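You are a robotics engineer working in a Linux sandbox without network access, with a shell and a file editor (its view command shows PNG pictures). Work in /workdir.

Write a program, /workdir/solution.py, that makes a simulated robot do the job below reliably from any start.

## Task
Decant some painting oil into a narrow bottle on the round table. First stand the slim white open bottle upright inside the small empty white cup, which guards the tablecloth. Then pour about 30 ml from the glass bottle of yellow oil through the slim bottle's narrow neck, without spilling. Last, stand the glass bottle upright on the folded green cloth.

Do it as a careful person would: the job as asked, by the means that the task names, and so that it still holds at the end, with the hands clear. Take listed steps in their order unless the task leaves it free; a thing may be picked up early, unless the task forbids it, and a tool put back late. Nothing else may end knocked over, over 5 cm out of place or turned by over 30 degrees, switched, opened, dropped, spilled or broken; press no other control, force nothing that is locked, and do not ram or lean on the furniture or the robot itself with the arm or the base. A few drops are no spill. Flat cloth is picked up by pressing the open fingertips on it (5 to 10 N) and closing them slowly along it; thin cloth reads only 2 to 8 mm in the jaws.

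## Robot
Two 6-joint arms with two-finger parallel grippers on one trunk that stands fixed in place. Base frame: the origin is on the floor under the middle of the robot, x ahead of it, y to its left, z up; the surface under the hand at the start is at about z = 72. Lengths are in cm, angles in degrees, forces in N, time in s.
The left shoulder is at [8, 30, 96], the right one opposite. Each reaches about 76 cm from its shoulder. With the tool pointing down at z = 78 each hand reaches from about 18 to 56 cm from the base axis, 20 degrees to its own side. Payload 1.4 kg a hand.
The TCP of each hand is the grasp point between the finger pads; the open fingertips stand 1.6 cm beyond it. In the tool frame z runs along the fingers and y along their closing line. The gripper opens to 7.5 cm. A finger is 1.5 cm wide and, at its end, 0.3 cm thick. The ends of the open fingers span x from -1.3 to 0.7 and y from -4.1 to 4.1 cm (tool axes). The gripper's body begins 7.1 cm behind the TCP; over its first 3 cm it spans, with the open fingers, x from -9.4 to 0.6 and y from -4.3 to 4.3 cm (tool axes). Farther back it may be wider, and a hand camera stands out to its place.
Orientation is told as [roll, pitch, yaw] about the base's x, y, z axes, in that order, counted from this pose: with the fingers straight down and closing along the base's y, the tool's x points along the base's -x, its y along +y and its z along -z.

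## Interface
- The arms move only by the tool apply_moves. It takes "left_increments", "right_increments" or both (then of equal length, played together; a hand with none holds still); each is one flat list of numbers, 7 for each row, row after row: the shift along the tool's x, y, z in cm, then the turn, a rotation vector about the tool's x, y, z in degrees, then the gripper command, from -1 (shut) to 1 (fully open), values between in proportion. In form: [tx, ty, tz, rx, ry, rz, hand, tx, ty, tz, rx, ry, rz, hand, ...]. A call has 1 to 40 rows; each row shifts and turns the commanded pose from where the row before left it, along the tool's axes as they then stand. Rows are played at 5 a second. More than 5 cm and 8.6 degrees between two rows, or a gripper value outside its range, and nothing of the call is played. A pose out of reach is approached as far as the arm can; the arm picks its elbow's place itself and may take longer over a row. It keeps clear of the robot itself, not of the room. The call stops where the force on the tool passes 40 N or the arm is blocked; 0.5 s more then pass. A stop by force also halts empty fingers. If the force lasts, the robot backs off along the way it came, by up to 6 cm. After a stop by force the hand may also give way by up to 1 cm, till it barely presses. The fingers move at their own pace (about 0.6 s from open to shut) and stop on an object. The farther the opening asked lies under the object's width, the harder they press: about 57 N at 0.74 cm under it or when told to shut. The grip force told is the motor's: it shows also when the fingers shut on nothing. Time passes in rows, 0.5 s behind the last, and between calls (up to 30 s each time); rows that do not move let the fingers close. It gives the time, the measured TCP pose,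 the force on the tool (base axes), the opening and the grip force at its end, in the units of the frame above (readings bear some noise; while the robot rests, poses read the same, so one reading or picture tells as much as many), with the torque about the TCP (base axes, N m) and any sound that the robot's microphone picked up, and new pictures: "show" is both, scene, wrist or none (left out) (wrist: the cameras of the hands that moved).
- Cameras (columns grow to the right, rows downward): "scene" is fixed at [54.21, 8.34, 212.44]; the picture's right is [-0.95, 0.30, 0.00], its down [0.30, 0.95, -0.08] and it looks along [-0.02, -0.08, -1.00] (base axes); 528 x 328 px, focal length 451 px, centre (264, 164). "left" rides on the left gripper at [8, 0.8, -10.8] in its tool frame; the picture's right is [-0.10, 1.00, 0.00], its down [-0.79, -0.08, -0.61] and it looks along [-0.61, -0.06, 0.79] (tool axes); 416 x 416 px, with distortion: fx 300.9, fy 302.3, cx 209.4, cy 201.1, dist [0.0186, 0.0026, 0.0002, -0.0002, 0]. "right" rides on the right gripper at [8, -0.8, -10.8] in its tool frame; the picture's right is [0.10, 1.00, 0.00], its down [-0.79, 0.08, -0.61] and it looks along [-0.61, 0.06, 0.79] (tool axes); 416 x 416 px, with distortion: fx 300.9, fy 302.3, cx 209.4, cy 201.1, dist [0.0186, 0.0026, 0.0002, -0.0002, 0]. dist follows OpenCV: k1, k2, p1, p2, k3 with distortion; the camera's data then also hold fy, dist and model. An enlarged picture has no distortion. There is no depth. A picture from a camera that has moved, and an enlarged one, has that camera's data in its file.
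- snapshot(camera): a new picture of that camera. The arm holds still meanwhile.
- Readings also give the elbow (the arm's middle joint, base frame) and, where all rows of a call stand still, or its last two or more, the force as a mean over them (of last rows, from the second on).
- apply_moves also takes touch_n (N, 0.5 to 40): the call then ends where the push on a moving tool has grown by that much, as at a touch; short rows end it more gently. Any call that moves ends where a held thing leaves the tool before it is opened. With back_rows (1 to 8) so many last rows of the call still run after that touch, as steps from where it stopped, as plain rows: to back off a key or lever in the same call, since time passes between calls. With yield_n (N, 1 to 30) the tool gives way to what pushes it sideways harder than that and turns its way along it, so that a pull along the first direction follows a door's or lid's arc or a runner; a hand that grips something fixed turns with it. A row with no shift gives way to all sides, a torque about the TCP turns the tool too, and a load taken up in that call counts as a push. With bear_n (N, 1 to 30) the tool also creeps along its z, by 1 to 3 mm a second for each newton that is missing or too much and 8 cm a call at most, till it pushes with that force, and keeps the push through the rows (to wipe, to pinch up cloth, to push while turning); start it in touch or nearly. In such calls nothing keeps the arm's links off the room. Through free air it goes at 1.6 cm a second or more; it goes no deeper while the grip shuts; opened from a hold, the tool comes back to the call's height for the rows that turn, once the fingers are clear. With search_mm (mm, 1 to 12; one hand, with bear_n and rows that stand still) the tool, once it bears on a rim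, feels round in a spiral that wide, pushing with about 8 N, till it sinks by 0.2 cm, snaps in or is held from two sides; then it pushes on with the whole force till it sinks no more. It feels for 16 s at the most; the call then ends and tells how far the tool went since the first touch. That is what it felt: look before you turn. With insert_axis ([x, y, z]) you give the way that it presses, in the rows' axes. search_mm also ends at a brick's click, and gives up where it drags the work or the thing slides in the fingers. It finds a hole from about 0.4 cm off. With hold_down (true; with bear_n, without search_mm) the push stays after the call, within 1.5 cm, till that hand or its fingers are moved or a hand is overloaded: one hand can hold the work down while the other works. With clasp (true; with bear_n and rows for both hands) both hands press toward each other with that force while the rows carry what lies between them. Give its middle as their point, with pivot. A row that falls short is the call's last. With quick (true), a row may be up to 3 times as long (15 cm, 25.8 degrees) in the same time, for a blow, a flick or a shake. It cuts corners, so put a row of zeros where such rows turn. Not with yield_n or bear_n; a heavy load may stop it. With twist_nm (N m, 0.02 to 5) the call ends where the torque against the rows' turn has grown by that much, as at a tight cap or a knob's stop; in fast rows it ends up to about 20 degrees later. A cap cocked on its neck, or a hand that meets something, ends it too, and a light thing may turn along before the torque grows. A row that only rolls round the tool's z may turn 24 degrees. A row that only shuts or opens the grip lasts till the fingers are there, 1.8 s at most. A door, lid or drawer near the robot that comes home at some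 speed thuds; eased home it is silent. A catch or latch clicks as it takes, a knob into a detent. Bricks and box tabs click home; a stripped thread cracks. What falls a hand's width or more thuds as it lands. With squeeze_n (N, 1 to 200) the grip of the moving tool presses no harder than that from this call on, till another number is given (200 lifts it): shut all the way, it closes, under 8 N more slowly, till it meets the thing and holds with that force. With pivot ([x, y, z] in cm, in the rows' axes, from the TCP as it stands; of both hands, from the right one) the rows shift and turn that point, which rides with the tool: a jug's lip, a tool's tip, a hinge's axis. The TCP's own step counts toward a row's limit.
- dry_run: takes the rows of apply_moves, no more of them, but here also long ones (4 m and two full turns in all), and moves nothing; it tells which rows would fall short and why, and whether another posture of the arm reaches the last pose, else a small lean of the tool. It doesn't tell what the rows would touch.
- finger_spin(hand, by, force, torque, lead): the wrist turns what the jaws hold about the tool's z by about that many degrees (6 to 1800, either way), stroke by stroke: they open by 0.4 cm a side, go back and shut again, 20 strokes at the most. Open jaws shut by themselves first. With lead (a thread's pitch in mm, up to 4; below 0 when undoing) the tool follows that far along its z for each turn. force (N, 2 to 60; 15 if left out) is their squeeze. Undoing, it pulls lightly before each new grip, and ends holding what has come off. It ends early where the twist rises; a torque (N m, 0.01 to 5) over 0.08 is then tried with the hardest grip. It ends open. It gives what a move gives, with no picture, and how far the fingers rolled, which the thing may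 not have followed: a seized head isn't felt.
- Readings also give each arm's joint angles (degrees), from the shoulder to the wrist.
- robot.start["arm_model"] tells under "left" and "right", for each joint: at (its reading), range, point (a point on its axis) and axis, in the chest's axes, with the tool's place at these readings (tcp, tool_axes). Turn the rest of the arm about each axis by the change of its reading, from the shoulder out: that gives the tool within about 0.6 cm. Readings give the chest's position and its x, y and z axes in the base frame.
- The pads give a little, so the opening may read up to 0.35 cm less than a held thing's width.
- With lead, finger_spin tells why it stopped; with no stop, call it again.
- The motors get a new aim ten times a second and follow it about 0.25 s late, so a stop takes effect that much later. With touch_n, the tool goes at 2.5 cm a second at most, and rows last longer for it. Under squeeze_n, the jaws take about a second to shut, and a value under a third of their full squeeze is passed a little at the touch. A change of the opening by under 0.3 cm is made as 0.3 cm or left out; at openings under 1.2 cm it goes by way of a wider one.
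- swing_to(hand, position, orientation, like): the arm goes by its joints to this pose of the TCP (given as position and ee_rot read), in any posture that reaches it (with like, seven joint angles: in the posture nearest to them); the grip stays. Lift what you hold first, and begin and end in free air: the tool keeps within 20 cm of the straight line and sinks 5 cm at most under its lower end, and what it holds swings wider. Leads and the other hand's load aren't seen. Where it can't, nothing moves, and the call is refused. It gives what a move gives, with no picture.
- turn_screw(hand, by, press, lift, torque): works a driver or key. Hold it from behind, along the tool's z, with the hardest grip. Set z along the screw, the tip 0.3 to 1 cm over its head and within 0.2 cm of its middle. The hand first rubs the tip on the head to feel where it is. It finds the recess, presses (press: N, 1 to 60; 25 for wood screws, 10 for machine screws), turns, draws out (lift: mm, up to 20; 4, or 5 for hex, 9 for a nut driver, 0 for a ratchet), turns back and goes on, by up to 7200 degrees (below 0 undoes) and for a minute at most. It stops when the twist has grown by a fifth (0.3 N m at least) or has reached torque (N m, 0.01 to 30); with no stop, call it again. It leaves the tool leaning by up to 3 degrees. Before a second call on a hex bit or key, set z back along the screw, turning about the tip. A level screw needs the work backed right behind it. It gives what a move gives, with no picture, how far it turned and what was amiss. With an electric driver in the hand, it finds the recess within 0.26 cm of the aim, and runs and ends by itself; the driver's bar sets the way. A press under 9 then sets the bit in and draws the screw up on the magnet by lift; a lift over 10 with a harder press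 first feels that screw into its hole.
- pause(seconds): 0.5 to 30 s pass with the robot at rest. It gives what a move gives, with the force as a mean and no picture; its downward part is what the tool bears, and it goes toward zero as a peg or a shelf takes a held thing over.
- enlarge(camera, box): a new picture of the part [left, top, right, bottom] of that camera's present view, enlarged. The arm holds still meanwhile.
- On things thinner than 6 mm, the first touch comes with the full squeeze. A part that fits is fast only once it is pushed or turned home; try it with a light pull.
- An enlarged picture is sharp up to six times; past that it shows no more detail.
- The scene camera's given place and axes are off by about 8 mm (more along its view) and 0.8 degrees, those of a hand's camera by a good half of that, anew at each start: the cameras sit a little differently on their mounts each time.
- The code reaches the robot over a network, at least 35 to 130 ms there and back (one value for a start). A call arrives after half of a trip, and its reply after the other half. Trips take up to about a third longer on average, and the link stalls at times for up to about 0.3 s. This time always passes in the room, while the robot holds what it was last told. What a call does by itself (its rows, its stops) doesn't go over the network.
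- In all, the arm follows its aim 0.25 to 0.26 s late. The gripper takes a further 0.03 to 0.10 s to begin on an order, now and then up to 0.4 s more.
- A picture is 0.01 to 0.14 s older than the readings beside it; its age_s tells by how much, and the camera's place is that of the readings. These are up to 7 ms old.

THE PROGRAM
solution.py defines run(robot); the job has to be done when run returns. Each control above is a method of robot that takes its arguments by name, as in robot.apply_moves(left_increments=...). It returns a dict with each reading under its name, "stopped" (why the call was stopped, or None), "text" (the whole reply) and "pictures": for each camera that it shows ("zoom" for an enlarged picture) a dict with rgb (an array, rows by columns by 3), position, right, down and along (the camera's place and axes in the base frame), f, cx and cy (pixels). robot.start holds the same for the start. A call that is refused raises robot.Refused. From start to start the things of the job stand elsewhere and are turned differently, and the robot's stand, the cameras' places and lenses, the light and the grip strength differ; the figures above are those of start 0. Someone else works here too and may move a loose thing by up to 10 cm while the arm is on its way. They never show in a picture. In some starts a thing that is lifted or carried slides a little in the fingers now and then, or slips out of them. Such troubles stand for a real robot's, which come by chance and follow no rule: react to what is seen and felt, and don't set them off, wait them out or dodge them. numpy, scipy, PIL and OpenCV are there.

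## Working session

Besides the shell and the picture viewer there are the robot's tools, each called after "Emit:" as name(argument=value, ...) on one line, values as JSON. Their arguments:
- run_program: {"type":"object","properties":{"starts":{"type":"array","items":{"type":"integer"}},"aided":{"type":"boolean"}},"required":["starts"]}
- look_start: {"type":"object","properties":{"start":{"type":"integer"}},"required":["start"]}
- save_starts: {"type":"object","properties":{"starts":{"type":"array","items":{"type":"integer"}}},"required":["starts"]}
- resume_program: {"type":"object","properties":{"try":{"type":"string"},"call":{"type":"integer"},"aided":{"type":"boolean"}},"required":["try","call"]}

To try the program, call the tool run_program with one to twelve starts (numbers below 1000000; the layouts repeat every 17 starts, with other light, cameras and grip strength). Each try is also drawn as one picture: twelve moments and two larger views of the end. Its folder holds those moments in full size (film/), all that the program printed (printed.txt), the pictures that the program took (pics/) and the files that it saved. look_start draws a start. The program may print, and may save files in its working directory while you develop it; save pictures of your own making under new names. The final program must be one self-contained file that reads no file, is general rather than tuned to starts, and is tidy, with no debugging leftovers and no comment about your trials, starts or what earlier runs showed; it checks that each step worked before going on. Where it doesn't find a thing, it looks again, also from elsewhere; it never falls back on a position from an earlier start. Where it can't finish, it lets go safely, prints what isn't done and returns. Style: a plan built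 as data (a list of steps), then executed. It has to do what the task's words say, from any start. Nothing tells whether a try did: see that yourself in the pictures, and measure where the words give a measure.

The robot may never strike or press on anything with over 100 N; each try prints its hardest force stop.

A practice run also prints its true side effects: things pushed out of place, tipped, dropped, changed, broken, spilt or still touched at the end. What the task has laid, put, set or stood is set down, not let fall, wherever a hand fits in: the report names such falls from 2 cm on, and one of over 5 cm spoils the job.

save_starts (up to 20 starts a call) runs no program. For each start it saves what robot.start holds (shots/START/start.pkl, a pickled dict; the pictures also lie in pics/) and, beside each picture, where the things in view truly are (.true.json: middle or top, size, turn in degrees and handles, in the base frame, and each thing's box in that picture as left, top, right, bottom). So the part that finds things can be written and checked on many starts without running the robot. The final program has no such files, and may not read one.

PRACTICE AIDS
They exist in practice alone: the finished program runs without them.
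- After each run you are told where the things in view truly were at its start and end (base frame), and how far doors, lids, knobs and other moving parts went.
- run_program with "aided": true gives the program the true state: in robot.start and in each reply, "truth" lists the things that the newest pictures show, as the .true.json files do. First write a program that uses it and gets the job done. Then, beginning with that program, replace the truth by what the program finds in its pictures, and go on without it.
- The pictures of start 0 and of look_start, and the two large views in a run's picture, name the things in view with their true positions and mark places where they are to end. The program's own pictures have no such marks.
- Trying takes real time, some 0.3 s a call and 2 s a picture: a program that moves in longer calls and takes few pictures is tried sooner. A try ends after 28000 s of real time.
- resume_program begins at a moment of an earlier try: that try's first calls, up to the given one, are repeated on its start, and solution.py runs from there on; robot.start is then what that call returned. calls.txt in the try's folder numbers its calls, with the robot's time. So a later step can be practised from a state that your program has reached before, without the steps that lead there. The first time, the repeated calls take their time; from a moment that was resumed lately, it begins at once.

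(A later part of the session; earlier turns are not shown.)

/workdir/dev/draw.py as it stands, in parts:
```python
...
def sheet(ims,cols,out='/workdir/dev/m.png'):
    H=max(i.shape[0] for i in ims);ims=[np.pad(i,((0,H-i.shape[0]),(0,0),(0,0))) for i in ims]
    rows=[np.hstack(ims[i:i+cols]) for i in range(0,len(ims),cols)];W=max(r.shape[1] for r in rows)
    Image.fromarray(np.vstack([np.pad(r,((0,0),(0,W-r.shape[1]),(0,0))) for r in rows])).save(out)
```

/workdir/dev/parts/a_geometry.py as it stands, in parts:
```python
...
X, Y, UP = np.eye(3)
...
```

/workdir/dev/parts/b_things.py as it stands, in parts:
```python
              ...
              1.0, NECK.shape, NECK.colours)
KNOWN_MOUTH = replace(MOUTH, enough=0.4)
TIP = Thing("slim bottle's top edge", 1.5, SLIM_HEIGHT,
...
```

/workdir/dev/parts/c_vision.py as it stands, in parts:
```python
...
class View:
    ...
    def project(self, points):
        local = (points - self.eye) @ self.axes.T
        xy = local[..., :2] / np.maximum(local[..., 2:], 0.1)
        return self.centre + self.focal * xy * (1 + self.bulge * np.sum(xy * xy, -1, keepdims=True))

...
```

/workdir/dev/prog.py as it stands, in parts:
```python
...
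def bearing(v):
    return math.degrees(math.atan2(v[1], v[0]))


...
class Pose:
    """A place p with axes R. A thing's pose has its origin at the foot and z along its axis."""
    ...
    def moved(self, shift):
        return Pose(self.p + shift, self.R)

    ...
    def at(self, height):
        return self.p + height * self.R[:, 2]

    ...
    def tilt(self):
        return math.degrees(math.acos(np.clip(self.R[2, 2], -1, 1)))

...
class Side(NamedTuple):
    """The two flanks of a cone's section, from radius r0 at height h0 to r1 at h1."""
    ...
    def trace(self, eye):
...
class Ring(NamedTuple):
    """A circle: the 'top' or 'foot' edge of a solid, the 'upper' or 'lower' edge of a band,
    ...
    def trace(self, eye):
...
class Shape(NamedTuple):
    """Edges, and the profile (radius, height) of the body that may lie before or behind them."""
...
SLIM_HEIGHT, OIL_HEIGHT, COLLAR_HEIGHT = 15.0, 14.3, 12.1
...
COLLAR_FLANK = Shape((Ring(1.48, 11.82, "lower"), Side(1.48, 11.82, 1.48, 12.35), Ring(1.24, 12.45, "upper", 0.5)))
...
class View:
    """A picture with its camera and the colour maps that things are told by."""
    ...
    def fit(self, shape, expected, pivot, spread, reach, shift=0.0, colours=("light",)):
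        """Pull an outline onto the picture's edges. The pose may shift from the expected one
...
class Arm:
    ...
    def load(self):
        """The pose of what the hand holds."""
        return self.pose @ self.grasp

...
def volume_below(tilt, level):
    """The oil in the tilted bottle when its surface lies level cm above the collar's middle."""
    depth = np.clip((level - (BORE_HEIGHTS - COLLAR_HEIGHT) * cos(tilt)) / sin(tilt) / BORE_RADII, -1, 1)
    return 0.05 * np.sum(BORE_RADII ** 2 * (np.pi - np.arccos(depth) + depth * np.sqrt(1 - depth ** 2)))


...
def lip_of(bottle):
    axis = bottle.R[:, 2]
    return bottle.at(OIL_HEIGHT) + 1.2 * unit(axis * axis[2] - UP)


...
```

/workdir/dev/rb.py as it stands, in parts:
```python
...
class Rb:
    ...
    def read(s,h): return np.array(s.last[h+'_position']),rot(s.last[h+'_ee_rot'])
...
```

```bash
cd /workdir/dev; nproc; cat > t_tilt.py <<'E'
import glob,re,sys,pickle
from prog import *
from multiprocessing import Pool
np.set_printoptions(suppress=True,precision=2,linewidth=200)
SH=Shape(COLLAR_FLANK.edges+(Ring(2.9,7.4,'upper'),Side(2.9,4.5,2.9,7.4)))
def one(f):
    run=f.split('/')[-2];REC=pickle.load(open(f,'rb'));rows=[]
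    for r in REC:
        m=[m for m in r['marks'] if m.get('thing')=='BAND'];t=[t for k,t in r['truth'].items() if k.startswith('linseed')]
        if not m or not t: continue
        m=m[0];v=View(r['pic'],Pose(*r['corr']));E=Pose(*m['expected']);S=Pose(*m['seen']);c=S.at(COLLAR_HEIGHT)
        E=E.moved(c-E.at(COLLAR_HEIGHT))
        out=[t[0]['tilt'],E.tilt,S.tilt]
        for col in(('matte',),('light',)):
            F=v.fit(SH,E,c,(0.3,0.3,0.3,3),0.4,0.0,col);out+=[F.seen.tilt,F.quality,bearing(F.seen.R[:,2])-bearing(E.R[:,2])]
        rows.append(out)
        if len(rows)>=8: break
    return run,np.array(rows)
if __name__=='__main__':
    fs=[f for f in sorted(glob.glob('/workdir/runs/*/trace.pkl')) if int(f.split('/')[-2][:3])>=int(sys.argv[1])];A=[]
    with Pool(4) as p:
        for run,a in p.imap(one,fs):
            if len(a)<6: continue
            e=a[:,[1,2,3,6]]-a[:,:1];m=np.median(e,0);A.append(m)
            print(run,'own %.1f band %.1f matte %.1f light %.1f'%tuple(m),'sd',e.std(0),'q',a[:,[4,7]].mean(0),'yaw',np.median(a[:,[5,8]],0),flush=True)
    A=np.array(A);print(A.mean(0),A.std(0));print(np.corrcoef(A.T))
E
OMP_NUM_THREADS=1 timeout 280 python t_tilt.py 40
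```

```text
2
040_start166 own 0.1 band 0.2 matte 2.3 light 1.6 sd [0.34 0.33 0.67 0.45] q [0.73 0.74] yaw [-2.68 -2.39]
040_start167 own 0.5 band 0.7 matte 1.6 light 1.5 sd [0.23 0.25 0.44 0.98] q [0.56 0.6 ] yaw [-0.98 -0.88]
040_start168 own -0.7 band -0.5 matte 2.4 light 2.3 sd [0.3  0.41 0.33 0.33] q [0.71 0.86] yaw [-4.69 -4.56]
040_start169 own -0.5 band -0.2 matte 2.3 light 2.3 sd [0.3  0.36 0.57 0.48] q [0.75 0.81] yaw [-4.4  -4.27]
040_start170 own 0.4 band 0.4 matte 2.2 light 2.0 sd [0.27 0.35 0.42 0.2 ] q [0.77 0.84] yaw [-5.51 -5.43]
040_start171 own -0.4 band -0.1 matte 2.2 light 2.2 sd [0.37 0.35 0.77 0.63] q [0.76 0.8 ] yaw [-3.24 -2.92]
040_start172 own -0.3 band 0.1 matte 2.3 light 2.2 sd [0.37 0.33 0.94 2.12] q [0.59 0.66] yaw [-3.35 -3.42]
040_start174 own 0.9 band 1.1 matte 2.4 light 3.0 sd [0.25 0.27 0.55 0.36] q [0.72 0.8 ] yaw [-4.62 -4.6 ]
040_start175 own -0.6 band -0.3 matte 1.9 light 1.9 sd [0.39 0.34 0.5  0.43] q [0.66 0.78] yaw [-1.73 -1.79]
040_start176 own 0.7 band 0.9 matte 2.7 light 2.5 sd [0.3  0.31 0.72 0.64] q [0.77 0.8 ] yaw [-0.52 -0.44]
040_start177 own -0.5 band -0.2 matte 1.0 light 0.3 sd [0.38 0.42 1.59 1.59] q [0.53 0.55] yaw [-3.8  -4.47]
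041_start156 own 0.7 band 0.6 matte 2.6 light 2.7 sd [0.24 0.32 0.85 0.7 ] q [0.73 0.78] yaw [-4.74 -4.79]
041_start167 own 0.8 band 0.9 matte 2.4 light 2.5 sd [0.33 0.32 0.61 0.63] q [0.57 0.66] yaw [-3.15 -2.87]
041_start172 own -0.2 band 0.0 matte 1.4 light 1.4 sd [0.21 0.25 1.69 1.33] q [0.58 0.62] yaw [-4.05 -4.03]
041_start173 own 1.0 band 0.9 matte 2.8 light 2.5 sd [0.3  0.32 0.54 0.56] q [0.78 0.8 ] yaw [-4.95 -4.56]
041_start178 own 0.8 band 0.8 matte 2.6 light 2.6 sd [0.31 0.34 0.48 0.43] q [0.83 0.88] yaw [-4.65 -4.56]
041_start179 own -0.1 band -0.1 matte 2.1 light 2.3 sd [0.34 0.4  0.34 0.39] q [0.68 0.82] yaw [-3.23 -3.17]
041_start190 own 0.5 band 0.4 matte 1.2 light 1.4 sd [0.25 0.31 1.03 1.07] q [0.61 0.65] yaw [-5.17 -5.11]
044_start169 own 0.2 band 0.2 matte 2.2 light 2.0 sd [0.24 0.21 0.45 0.41] q [0.73 0.78] yaw [-3.5  -3.32]
047_start103 own -0.5 band -0.0 matte 1.7 light 2.5 sd [0.21 0.17 0.67 1.48] q [0.68 0.75] yaw [-3.59 -3.29]
047_start120 own -0.6 band -0.2 matte 1.4 light 1.9 sd [0.27 0.26 0.82 1.14] q [0.66 0.73] yaw [-3.81 -3.43]
047_start145 own 0.0 band 0.3 matte 2.0 light 1.8 sd [0.25 0.27 0.39 0.43] q [0.78 0.85] yaw [-1.87 -1.73]
047_start163 own 1.3 band 1.3 matte 3.1 light 3.7 sd [0.2  0.32 0.55 0.75] q [0.74 0.77] yaw [-5.66 -5.17]
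047_start205 own 1.8 band 1.8 matte 2.9 light 2.9 sd [0.42 0.51 1.04 0.85] q [0.63 0.72] yaw [-6.18 -6.12]
049_start120 own -0.3 band 0.1 matte 1.9 light 2.2 sd [0.39 0.4  0.9  0.81] q [0.67 0.74] yaw [-3.03 -2.79]
049_start146 own 1.7 band 1.5 matte 2.6 light 2.9 sd [0.21 0.22 0.57 0.78] q [0.73 0.78] yaw [-4.61 -4.65]
049_start163 own 1.1 band 1.2 matte 2.6 light 2.2 sd [0.32 0.38 0.78 0.65] q [0.73 0.74] yaw [-4.66 -4.72]
049_start170 own 0.0 band 0.2 matte 2.3 light 2.3 sd [0.31 0.33 0.68 0.65] q [0.75 0.85] yaw [-4.97 -4.9 ]
049_start205 own -0.7 band -0.3 matte 1.0 light 2.0 sd [0.3  0.37 1.01 0.57] q [0.71 0.81] yaw [-5.04 -4.73]
049_start239 own -1.2 band -0.6 matte 1.3 light 1.9 sd [0.32 0.29 0.77 0.59] q [0.75 0.8 ] yaw [-3.15 -2.67]
050_start120 own -1.3 band -0.9 matte 0.9 light 1.7 sd [0.39 0.38 0.62 0.69] q [0.73 0.84] yaw [-1.75 -1.45]
050_start151 own 0.3 band 0.4 matte 2.1 light 2.3 sd [0.21 0.22 0.33 0.32] q [0.42 0.42] yaw [-0.82 -0.91]
050_start165 own -0.3 band -0.0 matte 1.4 light 2.1 sd [0.24 0.21 0.95 0.58] q [0.73 0.83] yaw [-2.6  -2.16]
050_start170 own 0.7 band 0.8 matte 2.0 light 1.9 sd [0.3  0.29 0.95 0.87] q [0.75 0.83] yaw [-4.5  -4.34]
050_start205 own -1.4 band -0.9 matte 1.0 light 1.2 sd [0.35 0.3  0.6  0.62] q [0.61 0.66] yaw [-4.27 -4.29]
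050_start239 own -1.3 band -0.8 matte 1.2 light 1.8 sd [0.31 0.4  0.91 0.44] q [0.75 0.85] yaw [-2.61 -2.02]
[0.08 0.26 2.01 2.13] [0.82 0.66 0.6  0.58]
[[1.   0.99 0.77 0.58]
 [0.99 1.   0.76 0.59]
 [0.77 0.76 1.   0.77]
 [0.58 0.59 0.77 1.  ]]
```

```bash
cd /workdir/dev; for r in 050_start120 050_start239 047_start120; do echo $r; grep -E "AIM" ../runs/$r/trace.txt | sed -E 's/ mouth \[[^]]*\]//' | cut -c1-110 | sed -n 6,22p; done; cat > t_tilt2.py <<'E'
import glob,re,sys,pickle
from prog import *
from multiprocessing import Pool
np.set_printoptions(suppress=True,precision=2,linewidth=200)
SH=Shape(COLLAR_FLANK.edges+(Ring(2.9,7.4,'upper'),Side(2.9,4.5,2.9,7.4)))
def one(f):
    run=f.split('/')[-2];REC=pickle.load(open(f,'rb'));rows=[]
    for r in REC:
        m=[m for m in r['marks'] if m.get('thing')=='BAND'];t=[t for k,t in r['truth'].items() if k.startswith('linseed')]
        lv=[m for m in r['marks'] if 'level' in m]
        if not m or not t or not lv: continue
        m=m[0];v=View(r['pic'],Pose(*r['corr']));E=Pose(*m['expected']);S=Pose(*m['seen']);c=S.at(COLLAR_HEIGHT)
        E=E.moved(c-E.at(COLLAR_HEIGHT))
        out=[t[0]['tilt'],E.tilt,S.tilt,m['q'],lv[0]['level']]
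        for sh,col,lean in((COLLAR_FLANK,('matte',),8),(COLLAR_FLANK,('light',),8),(SH,('light',),4)):
            F=v.fit(sh,E,c,(0.3,0.3,0.3,lean),0.15 if sh is COLLAR_FLANK else 0.4,0.0,col);out+=[F.seen.tilt,F.quality]
        rows.append(out)
    return run,np.array(rows)
if __name__=='__main__':
    fs=[f for f in sorted(glob.glob('/workdir/runs/*/trace.pkl')) if int(f.split('/')[-2][:3])>=38]
    with Pool(2) as p: D=dict(p.imap(one,fs))
    pickle.dump(D,open('/tmp/tilt.pkl','wb'))
E
OMP_NUM_THREADS=1 timeout 400 python t_tilt2.py; python - <<'E'
import pickle,numpy as np
np.set_printoptions(suppress=True,precision=2,linewidth=200)
D={k:a for k,a in pickle.load(open('/tmp/tilt.pkl','rb')).items() if len(a)>=15};print(len(D))
for n in(5,10,16):
  y=np.array([np.mean(a[:16,0]-a[:16,1]) for a in D.values()])
  X=np.array([[np.median(a[:n,c]-a[:n,1]) for c in(2,5,7,9)] for a in D.values()])
  print('n',n,'prior',y.mean(),y.std())
  for cols in([0],[1],[2],[3],[0,3],[1,2],[1,3],[0,1,2,3]):
    A=np.column_stack([X[:,cols],np.ones(len(y))]);w=np.linalg.lstsq(A,y,rcond=None)[0];r=y-A@w;print('  ',cols,w,'res %.2f max %.2f'%(r.std(),abs(r).max()))
E
```

```text
050_start120
74 t138 AIM gap [-0.1   0.17  0.7 ] tilt 67.1 true [ 0.02 -0.    0.84] tilt 69
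76 t138 AIM gap [-0.1   0.16  0.69] tilt 67.1 true [ 0.02 -0.    0.84] tilt 69
78 t142 AIM gap [-0.14 -0.03  1.01] tilt 70.1 true [-0.   -0.21  1.19] tilt 71
81 t144 AIM gap [-0.15  0.04  1.22] tilt 72.0 true [-0.   -0.12  1.32] tilt 74
84 t147 AIM gap [-0.21  0.03  1.22] tilt 73.4 true [-0.08 -0.23  1.29] tilt 75
87 t149 AIM gap [-0.13  0.05  1.21] tilt 73.7 true [-0.03 -0.19  1.39] tilt 75
90 t152 AIM gap [-0.1  -0.09  1.98] tilt 74.9 true [ 0.09 -0.45  2.17] tilt 76
93 t154 AIM gap [-0.31  0.12  1.27] tilt 74.6 true [-0.14 -0.09  1.34] tilt 77
96 t157 AIM gap [-0.23 -0.07  1.39] tilt 75.7 true [-0.09 -0.3   1.41] tilt 78
99 t160 AIM gap [-0.14 -0.25  1.4 ] tilt 77.0 true [ 0.02 -0.63  1.49] tilt 79
102 t162 AIM gap [-0.1  -0.3   1.45] tilt 76.6 true [ 0.06 -0.64  1.51] tilt 78
105 t164 AIM gap [-0.1  -0.07  1.96] tilt 76.2 true [ 0.06 -0.39  2.11] tilt 78
108 t166 AIM gap [-0.37 -0.1   1.64] tilt 76.5 true [-0.12 -0.37  1.69] tilt 79
111 t169 AIM gap [-0.23 -0.08  1.62] tilt 77.7 true [-0.03 -0.45  1.76] tilt 80
117 t176 AIM gap [ 0.04 -0.02  1.89] tilt 71.1 true [ 0.26 -0.18  2.04] tilt 73
120 t178 AIM gap [-0.05  0.13  1.35] tilt 72.6 true [ 0.08 -0.08  1.52] tilt 74
123 t181 AIM gap [-0.26  0.15  1.13] tilt 74.1 true [-0.11 -0.11  1.27] tilt 76
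050_start239
74 t139 AIM gap [-0.05  0.1   0.84] tilt 69.0 true [0.05 0.07 1.02] tilt 70
76 t139 AIM gap [-0.13  0.18  0.84] tilt 68.7 true [0.05 0.17 1.02] tilt 70
78 t142 AIM gap [-0.04  0.04  0.88] tilt 71.8 true [ 0.1  -0.08  1.14] tilt 73
81 t145 AIM gap [-0.26 -0.03  1.1 ] tilt 73.3 true [-0.08 -0.15  1.29] tilt 75
84 t147 AIM gap [-0.23 -0.07  1.45] tilt 74.8 true [-0.01 -0.28  1.67] tilt 76
87 t149 AIM gap [-0.13  0.17  1.2 ] tilt 75.4 true [ 0.03 -0.12  1.44] tilt 77
90 t151 AIM gap [-0.08  0.13  1.05] tilt 75.6 true [-0.02 -0.05  1.24] tilt 77
93 t153 AIM gap [-0.27  0.09  1.13] tilt 76.4 true [-0.1  -0.09  1.31] tilt 78
96 t156 AIM gap [0.13 0.35 0.3 ] tilt 76.6 true [0.28 0.18 0.51] tilt 78
99 t158 AIM gap [-0.13  0.13  0.83] tilt 77.3 true [0.08 0.01 0.99] tilt 79
102 t160 AIM gap [-0.32 -0.04  1.93] tilt 78.4 true [-0.08 -0.3   1.96] tilt 80
105 t163 AIM gap [-0.2   0.05  0.73] tilt 77.9 true [-0.01 -0.06  0.86] tilt 80
108 t166 AIM gap [-0.1   0.06  0.98] tilt 78.3 true [ 0.04 -0.11  1.16] tilt 80
114 t173 AIM gap [-0.18 -0.03  1.81] tilt 72.2 true [ 0.03 -0.27  2.04] tilt 73
117 t176 AIM gap [-0.08  0.39  1.86] tilt 71.8 true [0.02 0.12 2.04] tilt 73
120 t178 AIM gap [-0.41  0.1   1.42] tilt 74.8 true [-0.28 -0.18  1.44] tilt 77
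047_start120
75 t145 AIM gap [-0.34  0.09  1.23] tilt 67.5 true [-0.27 -0.03  1.37] tilt 68
77 t145 AIM gap [-0.38  0.08  1.2 ] tilt 67.5 true [-0.27 -0.03  1.37] tilt 68
79 t148 AIM gap [-0.1  -0.09  1.26] tilt 70.3 true [-0.05 -0.17  1.39] tilt 71
82 t151 AIM gap [-0.23 -0.04  1.42] tilt 72.0 true [-0.11 -0.2   1.44] tilt 73
85 t154 AIM gap [-0.17  0.15  1.09] tilt 73.2 true [-0.05  0.03  1.12] tilt 74
88 t156 AIM gap [-0.24  0.03  1.79] tilt 74.0 true [-0.08 -0.2   1.89] tilt 75
91 t159 AIM gap [-0.19 -0.02  1.5 ] tilt 74.3 true [-0.08 -0.19  1.69] tilt 75
94 t161 AIM gap [-0.14  0.17  1.19] tilt 74.9 true [ 0.   -0.06  1.27] tilt 76
97 t163 AIM gap [-0.27 -0.07  1.52] tilt 75.9 true [-0.04 -0.31  1.54] tilt 77
100 t166 AIM gap [-0.19 -0.01  1.29] tilt 75.8 true [ 0.06 -0.19  1.44] tilt 77
103 t168 AIM gap [ 0.19 -0.03  1.16] tilt 76.6 true [ 0.26 -0.27  1.21] tilt 78
106 t171 AIM gap [-0.12  0.02  1.46] tilt 77.3 true [-0.05 -0.19  1.61] tilt 78
109 t173 AIM gap [-0.34 -0.13  1.68] tilt 77.7 true [-0.22 -0.31  1.69] tilt 79
115 t180 AIM gap [-0.08 -0.04  1.3 ] tilt 70.7 true [ 0.07 -0.16  1.37] tilt 72
118 t183 AIM gap [-0.18 -0.01  1.48] tilt 72.4 true [ 0.01 -0.15  1.64] tilt 73
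121 t186 AIM gap [0.19 0.16 0.57] tilt 73.1 true [ 0.34 -0.03  0.62] tilt 74
59
n 5 prior -0.18791552371416056 0.8446861555450034
   [0] [ 3.44 -0.79] res 0.48 max 1.16
   [1] [ 1.02 -1.05] res 0.38 max 0.96
   [2] [ 1.01 -1.13] res 0.41 max 1.13
   [3] [ 0.74 -1.89] res 0.58 max 1.92
   [0, 3] [ 2.52  0.36 -1.47] res 0.42 max 1.02
   [1, 2] [ 0.64  0.43 -1.13] res 0.35 max 0.85
   [1, 3] [ 0.87  0.2  -1.38] res 0.36 max 0.79
   [0, 1, 2, 3] [ 0.85  0.33  0.41  0.18 -1.4 ] res 0.31 max 0.66
n 10 prior -0.18791552371416056 0.8446861555450034
   [0] [ 3.59 -0.81] res 0.42 max 1.25
   [1] [ 0.95 -0.94] res 0.40 max 1.50
   [2] [ 1.05 -1.3 ] res 0.38 max 0.91
   [3] [ 0.84 -1.83] res 0.58 max 2.17
   [0, 3] [ 2.84  0.31 -1.29] res 0.39 max 0.90
   [1, 2] [ 0.4   0.65 -1.19] res 0.36 max 0.93
   [1, 3] [ 0.79  0.25 -1.29] res 0.38 max 1.18
   [0, 1, 2, 3] [ 1.44 -0.01  0.59  0.17 -1.39] res 0.33 max 0.76
n 16 prior -0.18791552371416056 0.8446861555450034
   [0] [ 3.68 -0.86] res 0.36 max 1.02
   [1] [ 0.96 -0.92] res 0.37 max 1.10
   [2] [ 0.99 -1.24] res 0.42 max 1.02
   [3] [ 0.78 -1.5 ] res 0.62 max 2.22
   [0, 3] [ 3.25  0.18 -1.08] res 0.35 max 0.86
   [1, 2] [ 0.72  0.27 -1.02] res 0.36 max 1.13
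   [1, 3] [ 0.85  0.17 -1.13] res 0.36 max 0.94
   [0, 1, 2, 3] [ 1.87  0.16  0.28  0.15 -1.19] res 0.33 max 0.81
```

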